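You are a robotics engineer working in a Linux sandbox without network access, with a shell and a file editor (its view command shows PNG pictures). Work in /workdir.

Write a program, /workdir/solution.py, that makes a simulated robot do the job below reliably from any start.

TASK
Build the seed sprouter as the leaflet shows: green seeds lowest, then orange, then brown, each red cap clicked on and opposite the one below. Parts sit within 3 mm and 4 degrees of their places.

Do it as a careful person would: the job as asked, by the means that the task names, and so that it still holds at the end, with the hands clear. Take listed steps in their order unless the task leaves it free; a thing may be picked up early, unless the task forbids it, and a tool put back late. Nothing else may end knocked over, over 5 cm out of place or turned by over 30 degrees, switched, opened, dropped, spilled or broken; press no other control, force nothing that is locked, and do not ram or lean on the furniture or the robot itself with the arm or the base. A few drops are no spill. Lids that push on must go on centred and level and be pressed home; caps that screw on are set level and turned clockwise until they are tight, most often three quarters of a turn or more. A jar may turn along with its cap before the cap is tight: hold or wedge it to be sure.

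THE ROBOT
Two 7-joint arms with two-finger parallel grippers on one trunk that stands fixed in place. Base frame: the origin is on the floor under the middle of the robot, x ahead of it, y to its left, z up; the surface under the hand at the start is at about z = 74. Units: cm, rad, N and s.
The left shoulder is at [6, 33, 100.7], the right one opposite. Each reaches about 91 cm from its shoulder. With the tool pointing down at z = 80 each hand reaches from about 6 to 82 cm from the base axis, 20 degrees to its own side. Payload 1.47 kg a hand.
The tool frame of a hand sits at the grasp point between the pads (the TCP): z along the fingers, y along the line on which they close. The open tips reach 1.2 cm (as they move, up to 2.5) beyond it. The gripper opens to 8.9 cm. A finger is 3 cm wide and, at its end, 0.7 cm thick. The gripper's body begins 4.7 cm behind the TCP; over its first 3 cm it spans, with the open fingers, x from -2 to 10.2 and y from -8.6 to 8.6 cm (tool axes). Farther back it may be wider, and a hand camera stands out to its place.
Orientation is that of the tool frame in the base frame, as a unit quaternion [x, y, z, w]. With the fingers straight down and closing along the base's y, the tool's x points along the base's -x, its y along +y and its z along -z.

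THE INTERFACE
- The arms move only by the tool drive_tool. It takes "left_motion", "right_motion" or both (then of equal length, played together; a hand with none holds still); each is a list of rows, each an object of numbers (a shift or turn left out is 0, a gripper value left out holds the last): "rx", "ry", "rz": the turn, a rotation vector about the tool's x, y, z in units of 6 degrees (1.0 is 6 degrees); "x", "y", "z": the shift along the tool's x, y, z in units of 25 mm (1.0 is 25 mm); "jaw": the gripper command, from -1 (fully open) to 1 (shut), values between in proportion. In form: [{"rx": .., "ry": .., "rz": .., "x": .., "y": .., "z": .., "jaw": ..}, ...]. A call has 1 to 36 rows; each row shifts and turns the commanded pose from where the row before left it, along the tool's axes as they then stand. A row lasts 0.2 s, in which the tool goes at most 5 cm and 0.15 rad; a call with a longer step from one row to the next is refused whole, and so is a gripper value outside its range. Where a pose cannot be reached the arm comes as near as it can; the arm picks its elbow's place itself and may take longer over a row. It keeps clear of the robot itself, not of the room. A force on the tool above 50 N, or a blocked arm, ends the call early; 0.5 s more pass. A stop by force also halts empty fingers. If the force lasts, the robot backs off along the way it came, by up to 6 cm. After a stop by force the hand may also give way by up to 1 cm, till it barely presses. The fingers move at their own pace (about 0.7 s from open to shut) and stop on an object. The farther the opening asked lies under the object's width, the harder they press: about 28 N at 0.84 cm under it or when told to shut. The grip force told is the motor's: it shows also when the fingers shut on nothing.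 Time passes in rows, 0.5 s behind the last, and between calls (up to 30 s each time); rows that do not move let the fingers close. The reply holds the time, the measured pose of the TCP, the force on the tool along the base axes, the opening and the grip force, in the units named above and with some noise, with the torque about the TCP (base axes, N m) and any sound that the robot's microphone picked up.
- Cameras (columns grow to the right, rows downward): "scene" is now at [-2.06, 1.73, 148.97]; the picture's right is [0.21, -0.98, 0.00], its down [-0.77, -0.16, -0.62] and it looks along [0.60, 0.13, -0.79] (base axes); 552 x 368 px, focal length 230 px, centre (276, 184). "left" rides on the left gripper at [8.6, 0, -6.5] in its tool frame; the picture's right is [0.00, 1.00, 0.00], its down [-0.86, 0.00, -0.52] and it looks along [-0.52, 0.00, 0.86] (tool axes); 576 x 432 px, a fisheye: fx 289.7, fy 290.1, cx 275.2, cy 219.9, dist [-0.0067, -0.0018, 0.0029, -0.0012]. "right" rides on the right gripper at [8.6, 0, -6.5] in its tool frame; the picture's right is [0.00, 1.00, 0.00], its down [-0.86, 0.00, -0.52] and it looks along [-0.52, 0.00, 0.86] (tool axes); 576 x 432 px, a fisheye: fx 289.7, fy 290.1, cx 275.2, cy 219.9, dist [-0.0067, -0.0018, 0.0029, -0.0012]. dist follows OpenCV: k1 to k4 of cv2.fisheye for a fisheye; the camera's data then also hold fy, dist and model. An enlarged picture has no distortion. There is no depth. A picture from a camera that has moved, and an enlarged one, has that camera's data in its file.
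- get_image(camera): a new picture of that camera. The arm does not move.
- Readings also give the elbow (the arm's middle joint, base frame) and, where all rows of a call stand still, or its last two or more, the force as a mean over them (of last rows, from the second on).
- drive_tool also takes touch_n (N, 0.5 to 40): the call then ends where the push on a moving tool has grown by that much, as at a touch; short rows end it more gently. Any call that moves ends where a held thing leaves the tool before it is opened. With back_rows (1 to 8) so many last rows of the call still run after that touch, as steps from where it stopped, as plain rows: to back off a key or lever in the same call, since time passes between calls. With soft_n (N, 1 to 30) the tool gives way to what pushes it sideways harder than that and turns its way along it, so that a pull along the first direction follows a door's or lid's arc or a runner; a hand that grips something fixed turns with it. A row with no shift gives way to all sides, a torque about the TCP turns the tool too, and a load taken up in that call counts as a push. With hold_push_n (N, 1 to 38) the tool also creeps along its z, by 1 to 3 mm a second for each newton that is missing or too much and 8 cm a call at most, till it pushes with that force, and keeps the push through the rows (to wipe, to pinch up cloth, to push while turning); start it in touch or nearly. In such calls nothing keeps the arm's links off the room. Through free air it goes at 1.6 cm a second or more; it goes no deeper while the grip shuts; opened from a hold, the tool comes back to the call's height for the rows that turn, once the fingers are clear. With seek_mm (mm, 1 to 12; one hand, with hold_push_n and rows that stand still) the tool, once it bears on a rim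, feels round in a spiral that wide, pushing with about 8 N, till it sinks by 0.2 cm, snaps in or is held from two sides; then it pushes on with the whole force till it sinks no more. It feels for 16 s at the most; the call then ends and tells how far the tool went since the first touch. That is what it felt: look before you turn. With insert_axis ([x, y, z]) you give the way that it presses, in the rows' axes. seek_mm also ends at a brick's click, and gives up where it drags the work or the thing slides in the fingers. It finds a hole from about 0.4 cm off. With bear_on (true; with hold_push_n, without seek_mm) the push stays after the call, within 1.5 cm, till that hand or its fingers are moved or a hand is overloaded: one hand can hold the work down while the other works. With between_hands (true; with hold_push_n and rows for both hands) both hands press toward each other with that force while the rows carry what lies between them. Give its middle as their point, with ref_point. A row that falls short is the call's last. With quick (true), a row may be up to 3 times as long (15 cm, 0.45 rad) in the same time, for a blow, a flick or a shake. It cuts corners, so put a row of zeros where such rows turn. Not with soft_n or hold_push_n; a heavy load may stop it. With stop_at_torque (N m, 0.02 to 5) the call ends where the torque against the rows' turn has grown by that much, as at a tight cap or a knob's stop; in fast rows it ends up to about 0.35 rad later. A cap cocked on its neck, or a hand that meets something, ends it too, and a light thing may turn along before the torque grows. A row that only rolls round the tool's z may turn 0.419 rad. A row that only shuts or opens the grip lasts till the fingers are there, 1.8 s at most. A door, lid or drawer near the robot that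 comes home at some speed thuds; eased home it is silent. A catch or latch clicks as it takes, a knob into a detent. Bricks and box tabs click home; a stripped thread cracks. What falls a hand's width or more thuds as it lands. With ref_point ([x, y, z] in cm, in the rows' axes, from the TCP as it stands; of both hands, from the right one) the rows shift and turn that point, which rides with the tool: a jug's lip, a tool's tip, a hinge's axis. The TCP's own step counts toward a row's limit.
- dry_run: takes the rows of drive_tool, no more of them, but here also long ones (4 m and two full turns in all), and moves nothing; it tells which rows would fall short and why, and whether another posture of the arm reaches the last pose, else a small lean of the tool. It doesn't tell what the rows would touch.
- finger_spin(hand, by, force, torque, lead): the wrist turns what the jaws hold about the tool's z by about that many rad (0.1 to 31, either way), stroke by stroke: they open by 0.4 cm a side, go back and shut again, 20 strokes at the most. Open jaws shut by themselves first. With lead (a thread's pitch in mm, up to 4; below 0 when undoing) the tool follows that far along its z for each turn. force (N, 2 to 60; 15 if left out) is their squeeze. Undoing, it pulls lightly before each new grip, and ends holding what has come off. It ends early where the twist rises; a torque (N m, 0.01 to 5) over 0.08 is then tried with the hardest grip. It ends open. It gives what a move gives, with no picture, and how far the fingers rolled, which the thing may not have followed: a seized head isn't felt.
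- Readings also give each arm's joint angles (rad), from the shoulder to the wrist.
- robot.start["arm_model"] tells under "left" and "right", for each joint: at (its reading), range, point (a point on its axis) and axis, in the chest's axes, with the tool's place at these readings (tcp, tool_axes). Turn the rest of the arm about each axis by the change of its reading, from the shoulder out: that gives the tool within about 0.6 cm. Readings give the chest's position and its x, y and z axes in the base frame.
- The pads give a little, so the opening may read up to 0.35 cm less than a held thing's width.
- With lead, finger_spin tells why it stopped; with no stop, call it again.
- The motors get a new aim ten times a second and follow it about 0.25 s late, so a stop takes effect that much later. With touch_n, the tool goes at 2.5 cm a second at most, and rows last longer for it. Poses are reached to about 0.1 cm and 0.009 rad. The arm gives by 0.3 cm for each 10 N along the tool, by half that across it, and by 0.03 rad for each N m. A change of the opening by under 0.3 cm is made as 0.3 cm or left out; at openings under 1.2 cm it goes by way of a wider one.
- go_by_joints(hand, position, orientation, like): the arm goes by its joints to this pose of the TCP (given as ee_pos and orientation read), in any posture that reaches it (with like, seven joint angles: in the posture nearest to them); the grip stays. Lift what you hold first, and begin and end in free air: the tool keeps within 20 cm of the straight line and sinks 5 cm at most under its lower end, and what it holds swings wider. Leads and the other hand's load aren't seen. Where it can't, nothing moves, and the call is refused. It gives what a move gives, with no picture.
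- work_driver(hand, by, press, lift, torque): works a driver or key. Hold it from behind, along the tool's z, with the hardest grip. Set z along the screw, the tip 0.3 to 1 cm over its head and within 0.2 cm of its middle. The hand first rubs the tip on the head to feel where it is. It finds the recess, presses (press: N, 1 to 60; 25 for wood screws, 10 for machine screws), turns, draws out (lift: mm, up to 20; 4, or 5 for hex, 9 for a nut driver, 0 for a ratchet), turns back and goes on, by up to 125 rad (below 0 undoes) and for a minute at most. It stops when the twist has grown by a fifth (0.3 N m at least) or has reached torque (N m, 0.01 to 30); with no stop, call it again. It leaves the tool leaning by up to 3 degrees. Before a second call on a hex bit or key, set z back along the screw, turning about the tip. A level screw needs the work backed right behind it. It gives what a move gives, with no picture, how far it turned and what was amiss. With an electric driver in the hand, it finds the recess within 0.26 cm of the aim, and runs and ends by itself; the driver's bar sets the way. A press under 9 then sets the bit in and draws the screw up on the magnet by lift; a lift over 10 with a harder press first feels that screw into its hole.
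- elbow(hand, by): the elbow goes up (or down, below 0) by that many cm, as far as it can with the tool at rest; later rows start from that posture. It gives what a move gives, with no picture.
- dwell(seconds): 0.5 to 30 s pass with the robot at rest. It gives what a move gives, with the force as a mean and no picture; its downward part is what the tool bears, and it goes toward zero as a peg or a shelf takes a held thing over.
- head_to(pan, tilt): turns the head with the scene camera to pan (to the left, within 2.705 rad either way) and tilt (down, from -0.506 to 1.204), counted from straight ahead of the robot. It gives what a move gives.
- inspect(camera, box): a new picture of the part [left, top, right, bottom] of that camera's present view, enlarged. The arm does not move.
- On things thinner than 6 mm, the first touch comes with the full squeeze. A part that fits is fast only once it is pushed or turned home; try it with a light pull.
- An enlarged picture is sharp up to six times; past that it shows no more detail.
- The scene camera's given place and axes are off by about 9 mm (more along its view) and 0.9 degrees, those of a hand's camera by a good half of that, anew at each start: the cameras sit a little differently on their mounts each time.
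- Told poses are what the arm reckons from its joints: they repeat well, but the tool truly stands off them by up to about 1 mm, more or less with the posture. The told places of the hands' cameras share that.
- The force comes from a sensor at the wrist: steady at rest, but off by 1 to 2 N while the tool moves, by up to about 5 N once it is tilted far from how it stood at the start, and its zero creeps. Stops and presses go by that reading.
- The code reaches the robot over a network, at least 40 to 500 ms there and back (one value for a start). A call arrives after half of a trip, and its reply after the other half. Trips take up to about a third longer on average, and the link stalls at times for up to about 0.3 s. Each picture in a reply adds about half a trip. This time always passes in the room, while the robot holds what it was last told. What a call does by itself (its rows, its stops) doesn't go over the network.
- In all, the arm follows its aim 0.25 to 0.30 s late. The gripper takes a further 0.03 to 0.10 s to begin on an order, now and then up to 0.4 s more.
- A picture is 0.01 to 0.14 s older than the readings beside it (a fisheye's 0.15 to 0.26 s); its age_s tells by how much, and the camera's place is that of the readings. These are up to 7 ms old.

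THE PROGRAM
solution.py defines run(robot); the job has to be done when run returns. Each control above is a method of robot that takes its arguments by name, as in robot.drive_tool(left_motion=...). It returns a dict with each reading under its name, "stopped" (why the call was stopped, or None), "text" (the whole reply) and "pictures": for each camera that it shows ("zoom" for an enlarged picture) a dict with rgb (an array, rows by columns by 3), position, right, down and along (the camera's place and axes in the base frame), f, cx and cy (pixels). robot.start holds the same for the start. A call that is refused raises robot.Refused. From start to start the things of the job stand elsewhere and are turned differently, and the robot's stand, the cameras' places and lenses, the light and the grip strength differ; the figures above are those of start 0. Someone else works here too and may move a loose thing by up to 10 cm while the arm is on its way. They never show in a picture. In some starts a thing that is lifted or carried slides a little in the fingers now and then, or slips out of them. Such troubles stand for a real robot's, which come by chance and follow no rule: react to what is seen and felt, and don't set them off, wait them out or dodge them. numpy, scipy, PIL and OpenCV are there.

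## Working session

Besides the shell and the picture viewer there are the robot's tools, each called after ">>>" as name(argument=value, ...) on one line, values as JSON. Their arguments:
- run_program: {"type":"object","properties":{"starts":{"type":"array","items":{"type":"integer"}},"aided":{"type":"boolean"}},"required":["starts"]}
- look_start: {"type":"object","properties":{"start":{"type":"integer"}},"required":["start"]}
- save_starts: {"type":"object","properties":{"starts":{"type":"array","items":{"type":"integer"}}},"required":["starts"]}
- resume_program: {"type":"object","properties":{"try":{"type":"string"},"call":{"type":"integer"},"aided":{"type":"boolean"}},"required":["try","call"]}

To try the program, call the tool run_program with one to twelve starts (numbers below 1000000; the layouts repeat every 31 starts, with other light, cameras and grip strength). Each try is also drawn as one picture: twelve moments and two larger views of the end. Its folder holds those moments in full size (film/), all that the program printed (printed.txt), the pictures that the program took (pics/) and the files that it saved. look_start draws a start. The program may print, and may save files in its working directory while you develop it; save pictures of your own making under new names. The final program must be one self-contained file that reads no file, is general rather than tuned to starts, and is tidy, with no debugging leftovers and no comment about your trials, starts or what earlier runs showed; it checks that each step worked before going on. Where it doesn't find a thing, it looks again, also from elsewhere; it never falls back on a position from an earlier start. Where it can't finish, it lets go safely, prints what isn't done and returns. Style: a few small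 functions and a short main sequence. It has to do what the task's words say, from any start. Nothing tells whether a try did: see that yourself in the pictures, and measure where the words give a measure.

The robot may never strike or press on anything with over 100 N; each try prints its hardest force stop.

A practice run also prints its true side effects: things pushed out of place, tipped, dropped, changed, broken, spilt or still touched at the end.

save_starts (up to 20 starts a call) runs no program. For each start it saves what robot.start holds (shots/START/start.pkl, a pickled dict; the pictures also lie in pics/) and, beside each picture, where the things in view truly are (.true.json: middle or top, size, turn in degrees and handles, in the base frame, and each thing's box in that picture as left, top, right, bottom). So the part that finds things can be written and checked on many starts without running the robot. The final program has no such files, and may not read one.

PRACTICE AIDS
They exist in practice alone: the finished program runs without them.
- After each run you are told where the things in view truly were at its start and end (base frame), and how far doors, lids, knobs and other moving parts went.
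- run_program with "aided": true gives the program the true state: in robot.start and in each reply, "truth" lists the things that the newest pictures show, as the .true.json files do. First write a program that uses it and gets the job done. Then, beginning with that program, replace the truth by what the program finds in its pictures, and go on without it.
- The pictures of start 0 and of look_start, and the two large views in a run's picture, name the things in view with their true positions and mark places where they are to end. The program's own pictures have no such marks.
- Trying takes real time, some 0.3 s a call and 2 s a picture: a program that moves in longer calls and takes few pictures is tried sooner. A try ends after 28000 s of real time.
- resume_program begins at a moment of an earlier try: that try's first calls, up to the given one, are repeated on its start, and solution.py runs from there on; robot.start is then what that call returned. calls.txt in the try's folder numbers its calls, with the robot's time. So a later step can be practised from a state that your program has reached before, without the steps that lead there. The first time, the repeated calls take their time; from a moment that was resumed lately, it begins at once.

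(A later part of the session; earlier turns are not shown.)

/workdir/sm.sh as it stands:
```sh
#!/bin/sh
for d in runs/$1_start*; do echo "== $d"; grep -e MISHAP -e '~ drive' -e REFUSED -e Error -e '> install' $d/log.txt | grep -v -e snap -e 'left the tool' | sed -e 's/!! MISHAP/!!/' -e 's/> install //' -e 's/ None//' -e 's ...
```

>>> run_program(starts=[19,47,48,49,50,51,52,53,54,55,56,57], aided=true)

```text
start 19: the program ran to its end; ended at 1242 s after 572 calls; force stops 0; side effects: none; picture: runs/025_start19/film.png
truly, at the start (base frame, cm): drip bowl middle [57.7, 9.5, 76.2], turned -95.0 degrees; sprouting tier middle [49.9, 40.5, 77.1], turned -88.0 degrees; bean seed grid middle [50.7, -7.4, 76.1], turned 55.0 degrees; sprouting tier middle [51.2, 25.9, 77.1], turned 172.0 degrees; lentil seed grid middle [68.7, -8.8, 76.1], turned -90.0 degrees; sprouting tier middle [64.5, 42.6, 77.1], turned -89.0 degrees; radish seed grid middle [69.3, -27.3, 76.1], turned 70.0 degrees; sprouter lid middle [65.8, 25.6, 76.4], turned -88.0 degrees; siphon cap middle [52.7, -18.8, 75.7], turned 19.0 degrees; siphon cap middle [48.9, -35.3, 74.9], turned -104.0 degrees; siphon cap middle [59.6, -17.6, 75.7], turned 129.0 degrees; seed board middle [61.0, -16.5, 74.4], turned -90.0 degrees; tier board middle [57.9, 33.1, 74.4], turned -88.0 degrees
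truly, at the end (base frame, cm): drip bowl middle [58.3, 8.7, 76.2], turned -95.0 degrees; sprouting tier middle [58.4, 8.7, 80.2], turned -95.0 degrees; sprouting tier middle [58.4, 8.8, 88.2], turned -95.0 degrees; sprouting tier middle [58.4, 8.7, 84.2], turned 85.0 degrees; sprouter lid middle [58.4, 8.7, 91.5], turned -95.0 degrees; siphon cap middle [58.2, 5.4, 87.8], turned -64.0 degrees; tier board middle [57.9, 33.1, 74.4], turned -88.0 degrees
truly, parts that move: light switch rocker turns from -7 (shut) to 7 (open) degrees: -7 at the start, -7 to -7 on the way, -7 at the end
calls 572 cpu 146

start 47: the program ran to its end; ended at 992 s after 455 calls; force stops 0; side effects: none; picture: runs/025_start47/film.png
truly, at the start (base frame, cm): drip bowl middle [50.7, 24.6, 76.2], turned 92.0 degrees; sprouting tier middle [51.4, 56.8, 77.1], turned -85.0 degrees; bean seed grid middle [50.2, 7.1, 76.1], turned 66.0 degrees; sprouting tier middle [46.7, 41.5, 77.1], turned -12.0 degrees; lentil seed grid middle [69.2, 11.2, 76.1], turned 32.0 degrees; sprouting tier middle [70.0, 59.9, 77.1], turned -169.0 degrees; radish seed grid middle [70.9, -13.3, 76.1], turned 88.0 degrees; sprouter lid middle [67.1, 42.6, 76.4], turned -94.0 degrees; siphon cap middle [43.9, -1.9, 74.9], turned -164.0 degrees; siphon cap middle [42.3, -11.4, 74.9], turned -158.0 degrees; siphon cap middle [62.4, -5.1, 75.7], turned -60.0 degrees; seed board middle [61.0, -1.5, 74.4], turned -90.0 degrees
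truly, at the end (base frame, cm): drip bowl middle [51.0, 24.3, 76.2], turned 93.0 degrees; sprouting tier middle [51.0, 24.4, 84.2], turned 93.0 degrees; sprouting tier middle [51.0, 24.3, 80.2], turned -87.0 degrees; sprouting tier middle [51.0, 24.4, 88.2], turned -87.0 degrees; sprouter lid middle [51.1, 24.4, 91.5], turned -87.0 degrees; siphon cap middle [51.2, 21.0, 87.8], turned -70.0 degrees; tier board middle [59.7, 49.8, 74.4], turned -85.0 degrees
calls 455 cpu 99

start 48: the program ran to its end; ended at 1247 s after 538 calls; force stops 0; side effects: none; picture: runs/025_start48/film.png
truly, at the start (base frame, cm): drip bowl middle [65.1, 12.4, 76.2], turned 108.0 degrees; sprouting tier middle [53.8, 44.3, 77.1], turned -90.0 degrees; bean seed grid middle [52.9, -3.3, 76.1], turned 169.0 degrees; sprouting tier middle [53.9, 28.9, 77.1], turned -90.0 degrees; lentil seed grid middle [73.7, -3.8, 76.1], turned -90.0 degrees; sprouting tier middle [69.2, 44.4, 77.1], turned -90.0 degrees; radish seed grid middle [71.5, -23.4, 76.1], turned -87.0 degrees; sprouter lid middle [69.2, 29.0, 76.4], turned -90.0 degrees; siphon cap middle [58.7, -16.9, 75.7], turned 58.0 degrees; siphon cap middle [53.4, -20.6, 75.7], turned 113.0 degrees; siphon cap middle [65.8, -13.4, 75.7], turned 18.0 degrees; seed board middle [66.0, -11.5, 74.4], turned -90.0 degrees; tier board middle [61.5, 36.6, 74.4], turned -90.0 degrees
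truly, at the end (base frame, cm): drip bowl middle [65.0, 12.6, 76.2], turned 109.0 degrees; sprouting tier middle [65.1, 12.7, 84.2], turned 109.0 degrees; sprouting tier middle [65.1, 12.6, 80.2], turned -71.0 degrees; sprouting tier middle [65.1, 12.7, 88.2], turned -71.0 degrees; sprouter lid middle [65.1, 12.7, 91.5], turned -71.0 degrees; siphon cap middle [66.2, 9.5, 87.8], turned 136.0 degrees; tier board middle [61.5, 36.6, 74.4], turned -90.0 degrees
calls 538 cpu 145

start 49: the program ran to its end; ended at 1070 s after 466 calls; force stops 0; side effects: none; picture: runs/025_start49/film.png
truly, at the start (base frame, cm): drip bowl middle [65.0, 12.7, 76.2], turned 9.0 degrees; sprouting tier middle [58.3, 45.2, 77.1], turned -90.0 degrees; bean seed grid middle [58.3, -3.8, 76.1], turned -90.0 degrees; sprouting tier middle [53.7, 27.1, 77.1], turned -88.0 degrees; lentil seed grid middle [73.7, -3.8, 76.1], turned -90.0 degrees; sprouting tier middle [75.5, 49.7, 77.1], turned -79.0 degrees; radish seed grid middle [70.9, -18.5, 76.1], turned -104.0 degrees; sprouter lid middle [73.7, 29.8, 76.4], turned -90.0 degrees; siphon cap middle [58.6, -13.5, 75.7], turned 118.0 degrees; siphon cap middle [58.4, -29.8, 74.9], turned 168.0 degrees; siphon cap middle [61.3, -19.2, 76.0], turned -90.0 degrees; tier board middle [66.0, 37.5, 74.4], turned -90.0 degrees; seed board middle [66.0, -11.5, 74.4], turned -90.0 degrees
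truly, at the end (base frame, cm): drip bowl middle [65.2, 12.7, 76.2], turned 9.0 degrees; sprouting tier middle [65.1, 12.7, 84.2], turned 9.0 degrees; sprouting tier middle [65.2, 12.7, 80.2], turned -171.0 degrees; sprouting tier middle [65.1, 12.8, 88.2], turned -171.0 degrees; sprouter lid middle [65.1, 12.7, 91.5], turned -81.0 degrees; siphon cap middle [61.8, 12.2, 87.8], turned -9.0 degrees
truly, parts that move: light switch rocker turns from -7 (shut) to 7 (open) degrees: -7 at the start, -7 to -7 on the way, -7 at the end
calls 466 cpu 121

start 50: the program ran to its end; ended at 1174 s after 568 calls; force stops 0; side effects: none; picture: runs/025_start50/film.png
truly, at the start (base frame, cm): drip bowl middle [57.7, 9.5, 76.2], turned -95.0 degrees; sprouting tier middle [49.9, 40.5, 77.1], turned -88.0 degrees; bean seed grid middle [50.7, -7.4, 76.1], turned 55.0 degrees; sprouting tier middle [51.2, 25.9, 77.1], turned 172.0 degrees; lentil seed grid middle [68.7, -8.8, 76.1], turned -90.0 degrees; sprouting tier middle [64.5, 42.6, 77.1], turned -89.0 degrees; radish seed grid middle [69.3, -27.3, 76.1], turned 70.0 degrees; sprouter lid middle [65.8, 25.6, 76.4], turned -88.0 degrees; siphon cap middle [52.7, -18.8, 75.7], turned 19.0 degrees; siphon cap middle [48.9, -35.3, 74.9], turned -104.0 degrees; siphon cap middle [59.6, -17.6, 75.7], turned 129.0 degrees; seed board middle [61.0, -16.5, 74.4], turned -90.0 degrees; tier board middle [57.9, 33.1, 74.4], turned -88.0 degrees
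truly, at the end (base frame, cm): drip bowl middle [57.9, 9.5, 76.2], turned -95.0 degrees; sprouting tier middle [57.9, 9.5, 80.2], turned -95.0 degrees; sprouting tier middle [58.0, 9.6, 88.2], turned -95.0 degrees; sprouting tier middle [58.0, 9.6, 84.2], turned 85.0 degrees; sprouter lid middle [58.0, 9.6, 91.5], turned -95.0 degrees; siphon cap middle [57.7, 6.2, 87.8], turned -174.0 degrees; tier board middle [57.9, 33.1, 74.4], turned -88.0 degrees
calls 568 cpu 153

start 51: the program ran to its end; ended at 1008 s after 470 calls; force stops 0; side effects: none; picture: runs/025_start51/film.png
truly, at the start (base frame, cm): drip bowl middle [65.0, 12.6, 76.2], turned -89.0 degrees; sprouting tier middle [60.8, 46.3, 77.1], turned -98.0 degrees; bean seed grid middle [59.1, -2.7, 76.1], turned 30.0 degrees; sprouting tier middle [58.8, 31.0, 77.1], turned -98.0 degrees; lentil seed grid middle [77.9, -3.0, 76.1], turned -65.0 degrees; sprouting tier middle [76.9, 48.5, 77.1], turned 112.0 degrees; radish seed grid middle [76.7, -19.3, 76.1], turned 82.0 degrees; sprouter lid middle [74.0, 28.9, 76.4], turned -98.0 degrees; siphon cap middle [64.3, -15.2, 75.7], turned 50.0 degrees; siphon cap middle [58.7, -31.5, 74.9], turned -21.0 degrees; siphon cap middle [66.3, -19.2, 76.0], turned -90.0 degrees; seed board middle [71.0, -11.5, 74.4], turned -90.0 degrees; tier board middle [67.4, 37.6, 74.4], turned -98.0 degrees
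truly, at the end (base frame, cm): drip bowl middle [65.1, 12.6, 76.2], turned -88.0 degrees; sprouting tier middle [65.0, 12.7, 84.2], turned 1.0 degrees; sprouting tier middle [65.1, 12.6, 80.2], turned -179.0 degrees; sprouting tier middle [65.1, 12.8, 88.2], turned -179.0 degrees; sprouter lid middle [65.1, 12.8, 91.5], turned -89.0 degrees; siphon cap middle [61.7, 12.7, 87.8], turned -71.0 degrees
truly, parts that move: light switch rocker turns from -7 (shut) to 7 (open) degrees: -7 at the start, -7 to -7 on the way, -7 at the end
calls 470 cpu 116

start 52: the program ran to its end; ended at 1098 s after 510 calls; force stops 0; side effects: none; picture: runs/025_start52/film.png
truly, at the start (base frame, cm): drip bowl middle [62.4, 13.3, 76.2], turned 14.0 degrees; sprouting tier middle [53.3, 45.2, 77.1], turned -90.0 degrees; bean seed grid middle [48.8, -3.2, 76.1], turned 101.0 degrees; sprouting tier middle [53.3, 29.8, 77.1], turned -90.0 degrees; lentil seed grid middle [65.8, -5.1, 76.1], turned 108.0 degrees; sprouting tier middle [72.6, 49.0, 77.1], turned -98.0 degrees; radish seed grid middle [70.0, -23.2, 76.1], turned -54.0 degrees; sprouter lid middle [68.7, 29.8, 76.4], turned -90.0 degrees; siphon cap middle [53.8, -15.9, 75.7], turned -42.0 degrees; siphon cap middle [47.0, -24.9, 75.7], turned -11.0 degrees; siphon cap middle [58.4, -19.5, 75.7], turned 88.0 degrees; seed board middle [61.0, -11.5, 74.4], turned -90.0 degrees; tier board middle [61.0, 37.5, 74.4], turned -90.0 degrees
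truly, at the end (base frame, cm): drip bowl middle [62.7, 13.5, 76.2], turned 14.0 degrees; sprouting tier middle [62.7, 13.5, 84.2], turned 14.0 degrees; sprouting tier middle [62.7, 13.5, 80.2], turned -166.0 degrees; sprouting tier middle [62.7, 13.6, 88.2], turned -166.0 degrees; sprouter lid middle [62.7, 13.7, 91.5], turned -76.0 degrees; siphon cap middle [59.4, 12.8, 87.8], turned -11.0 degrees; tier board middle [61.0, 37.5, 74.4], turned -90.0 degrees
calls 510 cpu 139

start 53: the program ran to its end; ended at 1161 s after 499 calls; force stops 0; side effects: none; picture: runs/025_start53/film.png
truly, at the start (base frame, cm): drip bowl middle [62.2, 29.6, 76.2], turned -90.0 degrees; sprouting tier middle [52.9, 59.9, 77.1], turned -90.0 degrees; bean seed grid middle [50.2, 11.0, 76.1], turned -63.0 degrees; sprouting tier middle [52.9, 44.5, 77.1], turned -90.0 degrees; lentil seed grid middle [70.9, 15.1, 76.1], turned 172.0 degrees; sprouting tier middle [70.1, 63.4, 77.1], turned 110.0 degrees; radish seed grid middle [65.6, -4.6, 76.1], turned 9.0 degrees; sprouter lid middle [68.3, 44.4, 76.4], turned -90.0 degrees; siphon cap middle [49.1, -1.2, 75.7], turned -147.0 degrees; siphon cap middle [41.6, -9.9, 74.9], turned -54.0 degrees; siphon cap middle [60.5, 6.5, 75.7], turned 95.0 degrees; tier board middle [60.6, 52.1, 74.4], turned -90.0 degrees; sprouter leaflet middle [88.9, 28.0, 87.3], turned -89.0 degrees; seed board middle [61.0, 3.5, 74.4], turned -90.0 degrees
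truly, at the end (base frame, cm): drip bowl middle [62.8, 29.4, 76.2], turned -90.0 degrees; sprouting tier middle [62.8, 29.4, 84.2], turned 90.0 degrees; sprouting tier middle [62.8, 29.3, 80.2], turned -90.0 degrees; sprouting tier middle [62.8, 29.4, 88.2], turned -89.0 degrees; sprouter lid middle [62.8, 29.3, 91.5], turned -89.0 degrees; siphon cap middle [62.9, 26.0, 87.8], turned -107.0 degrees; tier board middle [60.6, 52.1, 74.4], turned -90.0 degrees
calls 499 cpu 121

start 54: the program ran to its end; ended at 4126 s after 1674 calls; force stops 0; side effects: sprout cap2 on the floor; picture: runs/025_start54/film.png
truly, at the start (base frame, cm): drip bowl middle [62.5, 18.0, 76.2], turned -90.0 degrees; sprouting tier middle [57.9, 50.6, 77.1], turned -94.0 degrees; bean seed grid middle [59.5, 3.7, 76.1], turned 95.0 degrees; sprouting tier middle [56.8, 35.2, 77.1], turned -94.0 degrees; lentil seed grid middle [73.7, 1.2, 76.1], turned -90.0 degrees; sprouting tier middle [77.2, 52.6, 77.1], turned -85.0 degrees; radish seed grid middle [72.4, -18.2, 76.1], turned 138.0 degrees; sprouter lid middle [73.1, 37.0, 76.4], turned 71.0 degrees; siphon cap middle [55.9, -13.8, 75.7], turned 149.0 degrees; siphon cap middle [57.5, -25.2, 74.9], turned -119.0 degrees; siphon cap middle [71.0, -6.7, 75.7], turned -156.0 degrees; seed board middle [66.0, -6.5, 74.4], turned -90.0 degrees
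truly, at the end (base frame, cm): drip bowl middle [62.7, 17.7, 76.2], turned -90.0 degrees; sprouting tier middle [62.8, 17.6, 84.2], turned 89.0 degrees; sprouting tier middle [62.8, 17.6, 80.2], turned -90.0 degrees; sprouting tier middle [62.7, 17.6, 88.2], turned -91.0 degrees; radish seed grid middle [72.4, -18.2, 76.1], turned 138.0 degrees; sprouter lid middle [73.1, 37.0, 76.4], turned 71.0 degrees; siphon cap middle [62.8, 21.0, 83.8], turned -45.0 degrees; tier board middle [65.0, 42.4, 74.4], turned -94.0 degrees
Stopped, as no cap is to be found where it can be taken. Not done: cap, brown grid, lid
calls 1674 cpu 960

start 55: the program ran to its end; ended at 1241 s after 539 calls; force stops 0; side effects: none; picture: runs/025_start55/film.png
truly, at the start (base frame, cm): drip bowl middle [55.4, 13.7, 76.2], turned 112.0 degrees; sprouting tier middle [50.6, 45.8, 77.1], turned -90.0 degrees; bean seed grid middle [53.3, -3.8, 76.1], turned -90.0 degrees; sprouting tier middle [50.7, 30.4, 77.1], turned -90.0 degrees; lentil seed grid middle [68.7, -3.8, 76.1], turned -90.0 degrees; sprouting tier middle [71.0, 49.6, 77.1], turned 16.0 degrees; radish seed grid middle [71.1, -18.8, 76.1], turned -25.0 degrees; sprouter lid middle [67.1, 32.3, 76.4], turned 175.0 degrees; siphon cap middle [46.4, -13.6, 75.7], turned 37.0 degrees; siphon cap middle [47.7, -26.4, 75.7], turned -87.0 degrees; siphon cap middle [59.0, -19.7, 75.7], turned 177.0 degrees; tier board middle [58.3, 38.1, 74.4], turned -90.0 degrees; seed board middle [61.0, -11.5, 74.4], turned -90.0 degrees
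truly, at the end (base frame, cm): drip bowl middle [55.8, 14.7, 76.2], turned 110.0 degrees; sprouting tier middle [55.9, 14.8, 84.2], turned 20.0 degrees; sprouting tier middle [55.9, 14.7, 80.2], turned -159.0 degrees; sprouting tier middle [55.8, 14.7, 88.2], turned -160.0 degrees; sprouter lid middle [55.8, 14.6, 91.5], turned 110.0 degrees; siphon cap middle [52.7, 13.5, 87.8], turned -60.0 degrees; tier board middle [58.3, 38.1, 74.4], turned -90.0 degrees
truly, parts that move: light switch rocker turns from -7 (shut) to 7 (open) degrees: -7 at the start, -7 to -7 on the way, -7 at the end
calls 539 cpu 135

start 56: the program ran to its end; ended at 970 s after 457 calls; force stops 0; side effects: none; picture: runs/025_start56/film.png
truly, at the start (base frame, cm): drip bowl middle [55.5, 12.3, 76.2], turned -83.0 degrees; sprouting tier middle [52.0, 43.4, 77.1], turned -89.0 degrees; bean seed grid middle [50.4, -3.7, 76.1], turned -75.0 degrees; sprouting tier middle [52.2, 28.0, 77.1], turned -89.0 degrees; lentil seed grid middle [67.8, -3.2, 76.1], turned 177.0 degrees; sprouting tier middle [69.5, 47.2, 77.1], turned 121.0 degrees; radish seed grid middle [67.6, -22.4, 76.1], turned 88.0 degrees; sprouter lid middle [67.6, 28.1, 76.4], turned -89.0 degrees; siphon cap middle [50.5, -18.5, 75.7], turned -4.0 degrees; siphon cap middle [44.7, -30.4, 74.9], turned -151.0 degrees; siphon cap middle [67.7, -13.2, 75.7], turned 145.0 degrees; seed board middle [59.0, -11.5, 74.4], turned -91.0 degrees; tier board middle [59.8, 35.8, 74.4], turned -89.0 degrees
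truly, at the end (base frame, cm): drip bowl middle [55.6, 12.3, 76.2], turned -82.0 degrees; sprouting tier middle [55.7, 12.3, 84.2], turned 98.0 degrees; sprouting tier middle [55.7, 12.2, 80.2], turned -82.0 degrees; sprouting tier middle [55.8, 12.3, 88.2], turned -82.0 degrees; sprouter lid middle [55.8, 12.3, 91.5], turned -82.0 degrees; siphon cap middle [56.3, 8.9, 87.8], turned -75.0 degrees; tier board middle [59.8, 35.8, 74.4], turned -89.0 degrees
truly, parts that move: light switch rocker turns from -7 (shut) to 7 (open) degrees: -7 at the start, -7 to -7 on the way, -7 at the end
calls 457 cpu 110

start 57: the program ran to its end; ended at 1070 s after 519 calls; force stops 0; side effects: none; picture: runs/025_start57/film.png
truly, at the start (base frame, cm): drip bowl middle [53.2, 22.1, 76.2], turned 1.0 degrees; sprouting tier middle [53.3, 55.2, 77.1], turned -90.0 degrees; bean seed grid middle [48.0, 7.6, 76.1], turned -81.0 degrees; sprouting tier middle [51.1, 38.9, 77.1], turned -23.0 degrees; lentil seed grid middle [68.4, 9.6, 76.1], turned -6.0 degrees; sprouting tier middle [71.0, 58.9, 77.1], turned -156.0 degrees; radish seed grid middle [70.8, -12.1, 76.1], turned 155.0 degrees; sprouter lid middle [68.7, 39.8, 76.4], turned -90.0 degrees; siphon cap middle [44.7, -7.9, 74.9], turned 164.0 degrees; siphon cap middle [49.2, -18.4, 74.9], turned -57.0 degrees; siphon cap middle [56.3, -9.2, 76.0], turned -90.0 degrees; seed board middle [61.0, -1.5, 74.4], turned -90.0 degrees
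truly, at the end (base frame, cm): drip bowl middle [53.5, 22.0, 76.2], turned 1.0 degrees; sprouting tier middle [53.6, 22.0, 84.2], turned 91.0 degrees; sprouting tier middle [53.5, 22.0, 80.2], turned -89.0 degrees; sprouting tier middle [53.6, 22.1, 88.2], turned -89.0 degrees; sprouter lid middle [53.5, 22.1, 91.5], turned -89.0 degrees; siphon cap middle [53.6, 18.7, 87.8], turned -83.0 degrees; tier board middle [61.0, 47.5, 74.4], turned -90.0 degrees
calls 519 cpu 125
```

```bash
cd /workdir && ./sm.sh 025 | tail -40; ls runs/025_start54 | head; wc -l runs/025_start54/log.txt
```

```text
== runs/025_start19
 59 tier; 132 cap; 202 grid green; 227 tier; 250 cap; 321 grid orange; 346 tier; 377 cap; 488 grid brown; 544 lid;

== runs/025_start47
 51 tier; 75 cap; 171 grid green; 194 tier; 218 cap; 284 grid orange; 307 tier; 333 cap; 402 grid brown; 428 lid;

== runs/025_start48
 59 tier; 71 !! take the tier slipped out of the fingers; 101 cap; 119 !! take the fingers missed the cap; 195 grid green; 226 tier; 249 cap; 320 grid orange; 370 tier; 394 cap; 463 grid brown; 512 lid;

== runs/025_start49
 57 tier; 80 cap; 150 grid green; 173 tier; 197 cap; 240 grid orange; 264 tier; 319 cap; 390 grid brown; 440 lid;

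== runs/025_start50
 56 tier; 80 cap; 152 grid green; 177 tier; 202 cap; 270 grid orange; 293 tier; 317 cap; 375 !! set_down the cap slipped out of the fingers; 400 !! take the fingers missed the cap; 475 grid brown; 514 !! fit_in the grid slipped out of the fingers; 543 lid;

== runs/025_start51
 57 tier; 81 cap; 150 grid green; 173 tier; 197 cap; 240 grid orange; 264 tier; 288 cap; 300 !! take the cap is no longer where it was seen; 376 grid brown; 393 !! set_down the grid slipped out of the fingers; 414 !! take the grid slipped out of the fingers; 445 lid;

== runs/025_start52
 57 tier; 80 cap; 122 !! take the fingers missed the cap; 171 grid green; 194 tier; 217 cap; 290 grid orange; 314 tier; 369 cap; 436 grid brown; 485 lid;

== runs/025_start53
 54 tier; 66 !! take the fingers met something on their way to the tier; 95 cap; 194 grid green; 217 tier; 240 cap; 336 grid orange; 359 tier; 383 cap; 451 grid brown; 474 lid;

== runs/025_start54
 56 tier; 80 cap; 149 grid green; 174 tier; 197 cap; 215 !! set_down the cap slipped out of the fingers; 240 !! set_down the cap slipped out of the fingers; 259 !! take the cap is no longer where it was seen; 286 !! set_down the cap slipped out of the fingers; 287 ~ drive_tool heard: thud, thud, thud; 362 grid orange; 412 tier; 477 cap;1672 !! install no cap is to be found where it can be taken;

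== runs/025_start55
 56 tier; 80 cap; 115 !! take the cap is no longer where it was seen; 169 grid green; 192 tier; 205 !! fit_in the tier slipped out of the fingers; 248 cap; 319 grid orange; 342 tier; 366 cap; 465 grid brown; 514 lid;

== runs/025_start56
 60 tier; 83 cap; 153 grid green; 176 tier; 199 cap; 268 grid orange; 291 tier; 315 cap; 382 grid brown; 431 lid;

== runs/025_start57
 56 tier; 79 cap; 98 !! set_down the cap slipped out of the fingers; 196 grid green; 219 tier; 231 !! take the tier slipped out of the fingers; 261 cap; 305 grid orange; 328 tier; 351 cap; 449 grid brown; 464 !! fit_in the grid slipped out of the fingers; 493 lid;

calls.txt
film
film.png
fit0063_tier_K.pkl
fit0070_bowl_K.pkl
fit0070_tier_H.pkl
fit0092_cap_K.pkl
fit0115_cap_K.pkl
fit0123_cap_H.pkl
fit0123_tier_K.pkl
547 runs/025_start54/log.txt
```

```bash
cd /workdir && cat src/d_cell.py
```

```text
# ---------------------------------------------------------------- grips

Grip = namedtuple('Grip', 'frame opening cost')   # frame: the hand's, in the part's frame
Plan = namedtuple('Plan', 'arm grip goal')
IN_TIPPING_HAND = frame(-0.3, 0, 2.1)             # the TCP from the middle of a cap that is to be tipped


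def pinch(x, z, yaw, tilt):
    """A hand that leans by tilt about its pads; upright, its TCP would stand at x and z."""
    return frame(x, 0, z - 1.5 + 1.3 * np.sin(np.radians(abs(tilt))), yaw, tilt) @ frame(z=1.5)


def footing(part):
    """A level frame under the part; for a lying cap, its x points to the dome."""
    if not is_upset(part):
        return part.frame
    return frame(*middle(part), heading(part.frame[:, 2])) @ frame(z=-0.9 if is_lying(part) else -1.2)


def grips_on(part, tilts=(0, 12, 24)):
    """Tiers are taken by a wall, grids and the lid by the knob, caps by the barrel."""
    if part.kind == 'tier':
        return [Grip(frame(yaw=wall) @ pinch(5.875, 5.0, yaw, tilt), 2.4, abs(tilt) / 12)
                for wall, yaw, tilt in product(range(0, 360, 90), (90, 270), tilts)]
    level = inv(part.frame) @ footing(part)
    if is_lying(part):
        return [Grip(level @ frame(yaw=yaw) @ pinch(x, 2.75, 0, tilt), 3.4 if yaw % 180 else 2.8,
                     abs(tilt) / 12 + (yaw % 180) / 90 + abs(x))
                for yaw, x, tilt in product(range(0, 360, 90), (-0.9, 0, 0.9), tilts)]
    x, height, opening = {'grid': (KNOB, 3.3, 3.0), 'lid': (0, 3.6, 4.2), 'cap': (0, 3.2, 2.8)}[part.kind]
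    askew = 0 if part.kind == 'cap' else 1.5
    return [Grip(level @ pinch(x, height, yaw, tilt), opening, abs(tilt) / 12 + (askew if yaw % 90 else 0))
            for yaw, tilt in product(range(0, 360, 30), tilts)]


def tipping_grip(cap):
    """The grip from which a turn of the wrist stands a lying cap up, or lays down one that is upside down."""
    hand = frame(*middle(cap), heading(-cap.frame[:, 2]) if lean(cap.frame) < 168 else -75, -15) @ IN_TIPPING_HAND
    return Grip(inv(cap.frame) @ hand, 2.8, 0)


def touches_on(cap, way, square):
    """Poses of the shut fingers on top of a cap, best with their tips reaching far behind it as seen along way."""
    top, touches = footing(cap)[:3, 3] + [0, 0, (1.8 if is_lying(cap) else 2.4) - 0.4], []
    for yaw, tilt, x, y in product(range(0, 360, 45), (-20, 0, 20), (-1, -0.5, 0, 0.5, 1), (-0.5, 0, 0.5)):
        tips = frame(*top, square + yaw) @ frame(x, y)
        behind = (top - apply(tips, list(product((-1.5, 1.5), (-0.7, 0.7), [0])))) @ way
        hand = tips @ frame(z=1.5 * np.sin(np.radians(abs(tilt))), tilt=tilt) @ frame(z=TIP)
        touches.append(Grip(inv(cap.frame) @ hand, 0, abs(tilt) / 12 - behind.max()))
    return touches


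def hooked_in(seat):
    """The way of a tier or the lid into a rim: one corner dips in and nudges the rim's, then the rest follows."""
    corner = frame(5.6, 5.6, 0, 45)
    dipped = corner @ frame(tilt=5) @ inv(corner)
    inside, beyond = frame(-0.3, -0.3, 0.25), frame(0.25, 0.25, 0.25)
    way = raised(inside, 2) @ dipped, inside @ dipped, beyond @ dipped, beyond, frame(z=0.2)
    return [seat @ pose for pose in way]


def cheapest(options, count):
    """The options, each of which begins with its cost, that cost least."""
    return sorted((option for option in options if np.isfinite(option[0])), key=lambda option: option[0])[:count]


def hollow_boxes(tier):
    """What bounds the room in a tier: its walls and all beyond them, its stem and the stack under it."""
    walls = [(tier.frame @ frame(yaw=90 * k), np.array([5.72, -15, 0]), np.array([15, 15, 4.6])) for k in range(4)]
    return walls + [block(tier.frame @ frame(STEM), 0.6, 0, STEM_TOP), block(tier.frame, 6.1, -20, 0)]


# ---------------------------------------------------------------- the table and what is on it

class Bench:
    """Both arms, the loose things last seen and the stack, which is known by its top rim."""
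    LOOKOUTS = [(56, 46), (56, 16), (57, -12), (40, -22), (38, 8), (38, 38), (70, -28), (72, 0),
                (70, 30), (66, 60), (46, 66), (54, -34)]

    def __init__(self, robot):
        self.left, self.right = self.arms = Arm(robot, 'left'), Arm(robot, 'right')
        self.active, self.things, self.kerbs, self.rim = self.right, [], [], None
        self.chance, self.setbacks = np.random.default_rng(0), 0
        self.scene = None   # where the hand was at the latest mishap

    def stack(self):
        """The stack as a box, if it has been found."""
        return [block(self.rim.frame, 6.1, TABLE - self.rim.frame[2, 3], 4.6)] if self.rim else []

    def obstacles(self, but, place):
        """Boxes of all known things but one. The stack is hollow for a hand that works at a place within it."""
        others = [thing for thing in self.things if apart(middle(thing), middle(but)) > 1.5]
        within = abs(inv(self.rim.frame) @ place)[:2, 3].max() < 6
        boxes = self.kerbs + [box for thing in others for box in boxes_of(thing)]
        return boxes + (hollow_boxes(self.rim) if within else self.stack())

    def room(self, hand, body, boxes):
        """The least gap between body and boxes, and between the wrist and the stack."""
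        return min(gap(apply(hand, body), boxes), gap(apply(hand, ring(7.6, 24.7)), self.stack()) - 7.5)

    def make_way(self, arm):
        if arm is not self.active:
            self.park(self.active)
            self.active = arm

    def travel(self, arm, goal):
        """Goes up, across and down to goal, no higher than needed. A steep tilt is taken up only at the ends."""
        body, boxes = arm.body(arm.opening), self.stack() + [block(frame(), 200, 0, BOARD + 4.6)]
        for height in range(82, 116, 2):
            first, last = (raised(hand, max(height - hand[2, 3], 0)) for hand in (arm.hand, goal))
            eased = [hand @ frame(tilt=-lean(hand)) if lean(hand) > 40 else hand for hand in (first, last)]
            way = [first, *eased, last]
            across = arm.path(way, 4, 15)[len(arm.path(way[:1], 4, 15)) - 1:]
            if all(self.room(hand, body, boxes) > 1.2 for hand in across):
                break
        arm.move(*way, goal)

    def park(self, arm):
        self.travel(arm, arm.home)
        arm.relax()

    def look(self, arm, eye, tilt=20, twist=None):
        """Brings the camera to eye. After a setback the wrist is turned anew, so the fingers hide something else."""
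        twist = twist or (150, 230, 90)[self.setbacks % 3]
        self.make_way(arm)
        if arm.is_cramped():
            self.park(arm)
        self.travel(arm, arm.lookout(np.array(eye, float), tilt, twist))

    def scan(self, spot, arm=None):
        """Looks down on spot and notes the loose things there. Gives the arm and its view."""
        arm = arm or min(self.arms, key=lambda a: apart(a.shoulder, spot) - 8 * (a is self.active))
        self.look(arm, [*spot[:2], max(104, self.rim.frame[2, 3] + 20 if self.rim else 0)])
        view = arm.view(self.stack())
        found = find_caps(view, TABLE + 0.4)
        for kind in ('tier', 'grid', 'lid') + (() if self.rim else ('bowl',)):
            found += find_squares(view, kind, TABLE if kind == 'bowl' else BOARD)
        found = [thing for thing in found if any(apart(middle(thing), a.shoulder) < 82 for a in self.arms)]
        self.things = found + [thing for thing in self.things if not self.outdated(thing, view, found)]
        return arm, view

    @staticmethod
    def outdated(thing, view, found):
        if any(thing.kind == new.kind and apart(middle(thing), middle(new)) < SHAPES[new.kind].size for new in found):
            return True
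        outline = middle(thing) + ring(0.7 * SHAPES[thing.kind].size, 0)
        return apart(middle(thing), view.eye) < SIGHT - 5 and view.sees(outline).all()

    def study(self, thing):
        """A thing's exact pose, seen from right above. None if it is not there."""
        for _ in range(3):
            arm, view = self.scan(middle(thing))
            alike = [new for new in self.things if new.kind == thing.kind and apart(middle(new), middle(thing)) < 12]
            if not alike:
                return None
            moved, thing = thing, min(alike, key=lambda new: apart(middle(new), middle(thing)))
            if apart(middle(thing), middle(moved)) < 4:
                part = cap_pose(arm.view_of(thing), thing) if thing.kind == 'cap' else faced(view, thing)
                self.kerbs = kerbs_by(view, part) if part and is_lying(part) else []
                return part

    def search(self, kind, seeds=None):
        """Yields the loose parts of a kind: first round the latest mishap or as last seen, then from all over."""
        tried, first, self.scene = [], self.scene, None
        for spot in [first] + self.LOOKOUTS:
            if spot:
                self.scan(spot)
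            hints = [thing for thing in self.things if thing.kind == kind]
            for hint in sorted(hints, key=lambda t: (t.seeds != seeds, apart(middle(t), first or self.left.shoulder))):
                if all(apart(middle(hint), place) > 2 for place in tried):
                    tried.append(middle(hint))
                    part = self.study(hint)
                    if part and seeds in (None, part.seeds):
                        yield part
        raise Mishap(f'no {kind} is to be found where it can be taken')

    def sightings_of(self, arm, part):
        """Views of part from many sides, each with the part as fitted to it."""
        twists, tilts = (60, 110, 160, 210, 255, 300), (25, 0, 30, 5, 10, 28)
        for offset, tilt, twist in zip(ring(5, 20, 6)[::-1], tilts, twists):
            self.look(arm, middle(part) + offset, tilt, twist)
            view = arm.view()
            rough = [fit(view, part._replace(frame=frame(*shift) @ part.frame), LOOSE) for shift in ring(0.7, 0, 6)]
            seen, share = fit(view, max(rough, key=lambda pair: pair[1])[0], LOOSE)
            if share > 0.8:
                yield view, seen

    def calibrate(self, arm, count):
        """Finds how the arm's camera sits, from views of a grid or the lid. Each count picks another one."""
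        spots = sorted(self.LOOKOUTS[:6], key=lambda spot: (spot[0] < 50, -arm.sign * spot[1]))
        self.scan(spots[count % 6], arm)
        flat = [thing for thing in self.things if thing.kind in ('grid', 'lid')]
        if not flat:
            raise Mishap('no grid or lid is to be seen')
        flat.sort(key=lambda thing: apart(middle(thing), spots[0]))
        sightings = list(self.sightings_of(arm, flat[count % len(flat)]))
        mount = solve_mount(sightings) if len(sightings) > 4 else None
        if mount is None:
            raise Mishap(f'the views of the {arm.side} camera do not agree')
        arm.mount = mount
        return True

    # ------------------------------------------------------------ carrying

    def plan(self, arm, part, grips, goals, approach, extra=()):
        """The easiest clear way to take part and set it at one of the goals (cost, frame). None if there is none.

        The more setbacks there have been, the likelier it is to be another way than before.
        """
        bodies, options = {grip.opening: arm.body(grip.opening) for grip in grips}, []

        def crowding(grip, place):
            room = self.room(place @ grip.frame, bodies[grip.opening], [*self.obstacles(part, place), *extra])
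            return np.inf if room < -0.1 else 3 * max(0.7 - room, 0)
        for grip in grips:
            grasp = part.frame @ grip.frame
            cost = grip.cost + arm.strain(grasp) + crowding(grip, part.frame)
            cost += (0.3 + self.setbacks) * self.chance.random()
            for price, goal in goals if np.isfinite(cost) else ():
                release = goal @ grip.frame
                effort = arm.strain(release) + abs(arm.twist(grasp) - arm.twist(release)) / 400
                options.append((cost + price + effort + 0.3 * self.chance.random(), grip, goal))
        options = [(cost + crowding(grip, goal), grip, goal) for cost, grip, goal in cheapest(options, 150)]
        for _, grip, goal in cheapest(options, 12):
            self.make_way(arm)
            grasp, release = part.frame @ grip.frame, goal @ grip.frame
            if arm.can_follow(raised(grasp, 12), grasp, raised(grasp, 12), approach(release), release):
                return Plan(arm, grip, goal)

    def reach(self, plan, part):
        """Checks from close by that part is still there and feels its way down to it. Gives the part as now seen."""
        arm = plan.arm
        arm.gape = plan.grip.opening
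        arm.set_jaws(arm.gape)
        self.travel(arm, raised(part.frame @ plan.grip.frame, HOVER))
        seen, share = fit(arm.view_of(part), part, KNOWN)
        if share < 0.45 or apart(middle(seen), middle(part)) > 0.8:
            raise Mishap(f'the {part.kind} is no longer where it was seen')
        arm.move(raised(seen.frame @ plan.grip.frame, 4))
        if arm.feel(seen.frame @ plan.grip.frame) > 1.0:
            arm.release()
            raise Mishap(f'the fingers met something on their way to the {part.kind}')
        return seen

    def take(self, plan, part):
        arm, seen = plan.arm, self.reach(plan, part)
        grasp = seen.frame @ plan.grip.frame
        short = arm.hand[2, 3] - grasp[2, 3]
        arm.move(raised(grasp, short + 0.12 if short > 0.08 else 0))
        arm.set_jaws(0)
        if part.kind != 'tier' and arm.opening < 1.0:
            arm.release()
            raise Mishap(f'the fingers missed the {part.kind}')
        self.things = [thing for thing in self.things if apart(middle(thing), middle(part)) > 1.5]
        arm.load, arm.origin = seen._replace(frame=inv(arm.hand) @ seen.frame), arm.hand
        arm.rise(HOVER)

    def set_down(self, arm, hand):
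        """Lowers the load at hand until it bears, on the board or the table, and lets go."""
        self.travel(arm, raised(hand, HOVER))
        arm.move(raised(hand, 2.5))
        arm.feel(raised(hand, -1.5), 0.12, 2.5)
        self.things.append(arm.held())
        arm.release()

    def put_back(self):
        """Returns what a hand still holds after a mishap to where it was taken."""
        if self.active.load:
            self.set_down(self.active, self.active.origin)

    def free_spots(self, part):
        """Bare places for part within the left hand's reach, as (cost, place). White parts go on dark ground."""
        view = self.scan((44, 4))[1]
        spots = [(apart(spot, (40, 0)) / 20 + (8 * tone if SHAPES[part.kind].colour == 'white' else 0), spot)
                 for spot, tone in bare_spots(view, 3.5 if part.kind == 'cap' else 8.5)
                 if spot[0] > 30 and apart(spot, self.left.shoulder) < 64 and apart(spot, middle(part)) > 5
                 and gap(spot + [0, 0, 1], self.stack()) > 11]
        return cheapest(spots, 60)

    def shift(self, arm, part, grips, goals):
        """Carries part to one of the goals on the table. False if the arm has no way to do so."""
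        plan = self.plan(arm, part, grips, goals, lambda hand: raised(hand, 8))
        if plan:
            self.take(plan, part)
            self.set_down(arm, plan.goal @ plan.grip.frame)
        return bool(plan)

    def rake(self, arm, cap):
        """Rolls or draws a cap that is hemmed in toward open ground, with the shut fingers lightly on top of it."""
        boxes, axis = self.obstacles(cap, cap.frame), cap.frame[:3, 2]
        way = max(ring(1.5, 0), key=lambda way: gap(middle(cap) + way + [0, 0, 0.6], boxes) - abs(way @ axis))
        plan = self.plan(arm, cap, touches_on(cap, way, heading(self.rim.frame[:, 0])),
                         [(0, frame(*way) @ cap.frame)], lambda hand: raised(hand, 8))
        if plan:
            self.reach(plan, cap)
            arm.drive(arm.rows(arm.path([frame(*1.4 * way) @ arm.hand], 0.12, 1)), hold_push_n=3, soft_n=6)
            arm.rise(HOVER)
        return bool(plan)

    def restage(self, part):
        """Sets part down where the left hand can take it well. An upset cap is tipped, or laid so that it can be."""
        spots, foot = self.free_spots(part), footing(part)[:3, 3]
        goals = [(cost, frame(*spot + [0, 0, 0.4], yaw) @ frame(*-foot) @ part.frame)
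                 for (cost, spot), yaw in product(spots[:20], range(0, 360, 90))]
        if is_upset(part):
            grip = tipping_grip(part)
            tipped = [(cost, frame(*spot + [0, 0, 1.75], yaw, 61) @ IN_TIPPING_HAND @ inv(grip.frame))
                      for (cost, spot), yaw in product(spots, (-60, -75))]
            if self.shift(self.right, part, [grip], tipped):
                return True
            goals = [(cost + self.right.strain(goal @ grip.frame), goal) for cost, goal in goals]
        arms = sorted(self.arms, key=lambda arm: apart(arm.shoulder, middle(part)))
        return (any(self.shift(arm, part, grips_on(part, (-22, 0, 12, 24)), goals) for arm in arms)
                or part.kind == 'cap' and any(self.rake(arm, part) for arm in arms))


# ---------------------------------------------------------------- building

class Builder(Bench):
    ATTEMPTS = 24
    NUDGES = [(0, 0), (0, 0), (0.12, 0), (-0.12, 0), (0, 0.12), (0, -0.12)]

    def prepare(self):
        for arm in self.arms:
            arm.set_jaws(6)
            self.park(arm)
        for arm in reversed(self.arms):
            self.persist(lambda count: self.calibrate(arm, count))
        self.persist(self.find_bowl)

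    def find_bowl(self, _):
        self.rim = upright(next(self.search('bowl')))
        self.things = [thing for thing in self.things if thing.kind != 'bowl']
        return True

    def seats(self, kind):
        """The frames, on the present top of the stack, in which a part of this kind is at home."""
        if kind == 'cap':
            return [self.rim.frame @ frame(STEM, 0, FLOOR + 0.1, yaw) for yaw in range(0, 360, 30)]
        if kind == 'grid':
            return [self.rim.frame @ frame(z=FLOOR)]
        yaws = [180] if kind == self.rim.kind == 'tier' else range(0, 360, 90)
        return [self.rim.frame @ frame(z=SHAPES[self.rim.kind].height - FOOT, yaw=yaw) for yaw in yaws]

    def is_home(self, part):
        offset = inv(self.seats(part.kind)[0]) @ part.frame
        if part.kind == 'cap':
            return norm(offset[:2, 3]) < 0.7 and lean(offset) < 15
        centred = part.kind != 'grid' or norm(offset[:2, 3]) < 0.5
        facing = part.kind == 'lid' or self.rim.kind == 'bowl' or abs(heading(offset[:, 0])) < 45
        return centred and facing and abs(offset[2, 3]) < 0.25 and lean(offset) < 1.8

    def inspect(self, kind):
        """Looks down on the stack, following it if it was moved. Gives the part of this kind on it, if any."""
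        centre = middle(self.rim)
        for _ in range(3):
            self.look(self.left, [*centre[:2], middle(self.rim)[2] + 26])
            view = self.left.view()
            found = [] if kind == 'cap' else self.squares_on_stack(view, kind)
            rims = [] if found and kind != 'grid' else outlines(view, self.rim.kind, self.rim.frame[2, 3], 19)
            if not rims + found:
                raise Mishap('the stack is not to be seen')
            centre = middle((found + rims)[0])
            if apart(centre, view.eye) < 3:
                break
        self.rim = upright(nearest_turn(rims[0], self.rim)) if rims else self.rim
        if kind == 'cap':
            return self.cap_in_tier(view)
        if found and not faced(view, found[0]):
            raise Mishap(f'the {kind} on the stack is not seen plainly')
        return faced(view, found[0]) if found else None

    def squares_on_stack(self, view, kind):
        """The parts of a kind that lie about as high as their seat. A grid may also have come to rest on the rim."""
        base = self.seats(kind)[0][2, 3]
        if kind != 'grid':
            return find_squares(view, kind, base, 19)
        on_rim = base - FLOOR + SHAPES['tier'].height
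        return find_squares(view, kind, base, 15) or find_squares(view, kind, on_rim, 15)

    def cap_in_tier(self, view):
        floor = self.rim.frame[2, 3] + FLOOR
        hints = [hint for hint in find_caps(view, floor, 10) if gap(middle(hint), self.stack()) < -0.3]
        cap = cap_pose(self.left.view_of(hints[0]), hints[0]) if hints else None
        return cap and cap._replace(frame=raised(cap.frame, floor - footing(cap)[2, 3]))

    def vantage(self, hand):
        """A pose turned as hand is, from which the camera sees the stack's rim past the load."""
        turn = frame(0, 0, 0, *pose_of(hand)[3:])
        return frame(*middle(self.rim) + [*3 * turn[:2, 0], 22]) @ turn @ frame(*-CAMERA)

    def measure_in_hand(self, hand):
        """Measures the stack's rim. Gives the load's frame in the hand, in which it may have slid."""
        arm = self.left
        self.travel(arm, self.vantage(hand))
        view, held = arm.view(), arm.held()
        close = arm.view_of(held) if held.kind == 'cap' else view
        slides = np.array([0, 0.5, 1, 1.5] if held.kind == 'tier' else [0])
        fits = [fit(close, held._replace(frame=raised(held.frame, -slide)), HELD, arm.hand @ frame(z=-1.5))
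                for slide in slides]
        load, share = fits[np.argmax([share for _, share in fits] - 0.16 * slides)]
        if share < 0.4:
            raise Mishap(f'the {load.kind} is not seen in the fingers')
        view.blinds += boxes_of(load)
        rim, share = fit(view, self.rim, KNOWN)
        if share < 0.55:
            raise Mishap('the stack is no longer where it was seen')
        self.rim = upright(rim)
        return inv(arm.hand) @ load.frame

    def fit_in(self, plan):
        """Lowers the load into its seat, trying again a little to the side if it lands too high."""
        arm, seat = plan.arm, inv(self.rim.frame) @ plan.goal
        for nudge in self.NUDGES:
            hold = inv(self.measure_in_hand(plan.goal @ plan.grip.frame)) @ frame(*nudge)
            place = self.rim.frame @ seat
            hand = place @ hold
            arm.move(raised(hand, 6.5))
            if arm.load.kind in ('tier', 'lid'):
                above, *way = [pose @ hold for pose in hooked_in(place)]
                arm.move(above)
                arm.creep(way, 0.12, 6)
            else:
                arm.move(raised(hand, 4.8 if arm.load.kind == 'grid' else 2))
            if -0.7 < arm.feel(raised(hand, -0.8), 0.14) - 0.8 < 0.28:
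                return arm.release()
            arm.rise(HOVER)
        raise Mishap(f'the {arm.load.kind} does not go into its place')

    def click_cap(self):
        """Presses on the cap with shut fingers until it snaps on, yielding to any sideways push."""
        arm, top = self.left, FLOOR + SHAPES['cap'].height
        hand = min((self.rim.frame @ frame(STEM, 0, top + TIP, yaw) for yaw in (0, 180)), key=arm.strain)
        self.make_way(arm)
        arm.set_jaws(0)
        self.travel(arm, raised(hand, 4))
        arm.move(raised(hand, 2.2))
        rest = arm.force
        arm.feel(raised(hand, -0.3), 0.14)
        while not arm.snapped and arm.hand[2, 3] > hand[2, 3] - 1.6:
            push = arm.force - rest
            if arm.drive(arm.rows([frame(*0.03 * push[:2], -0.25) @ arm.hand]) + [{}] * 2):
                break
        arm.rise(10)

    def bring(self, part):
        """Fits part if the left hand can do so as it lies, else sets it down afresh. False if neither can be done."""
        goals = [(0, seat) for seat in self.seats(part.kind)]
        cap = boxes_of(Part('cap', self.seats('cap')[0])) if part.kind == 'grid' else []
        grips = [] if is_upset(part) else grips_on(part)
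        plan = self.plan(self.left, part, grips, goals, self.vantage, cap)
        if plan:
            self.take(plan, part)
            self.fit_in(plan)
        return bool(plan) or self.restage(part)

    def persist(self, attempt):
        """Repeats attempt until it reports success. A mishap or a fit with no solution only costs one attempt."""
        self.setbacks, trouble = 0, 'the part did not go into its place'
        for count in range(self.ATTEMPTS):
            try:
                self.put_back()
                if attempt(count):
                    return
            except (Mishap, ValueError) as mishap:
                trouble, self.setbacks, self.scene = str(mishap), self.setbacks + 1, tuple(self.active.hand[:2, 3])
        raise Mishap(trouble)

    def install(self, kind, seeds):
        """Works at one step until the stack is seen to have the part in its place."""
        def attempt(count):
            part = self.inspect(kind) if count else None
            if not part:
                next(loose for loose in self.search(kind, seeds) if self.bring(loose))
            elif not self.is_home(part):
                self.bring(part)
            elif kind == 'cap' and not self.left.snapped:
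                self.click_cap()
            else:
                self.rim = upright(part) if kind == 'tier' else self.rim
                return True
        self.left.snapped = False
        self.persist(attempt)

    def withdraw(self):
        with suppress(Mishap):
            self.put_back()
        for arm in self.arms:
            with suppress(Mishap):
                self.park(arm)


def run(robot):
    builder, steps = Builder(robot), []
    for seeds in ('green', 'orange', 'brown'):
        steps += [('tier', None), ('cap', None), ('grid', seeds)]
    steps.append(('lid', None))
    try:
        builder.prepare()
        while steps:
            builder.install(*steps[0])
            steps.pop(0)
    except Mishap as mishap:
        print(f'Stopped, as {mishap}. Not done:', ', '.join(' '.join(filter(None, step[::-1])) for step in steps))
    builder.withdraw()
```

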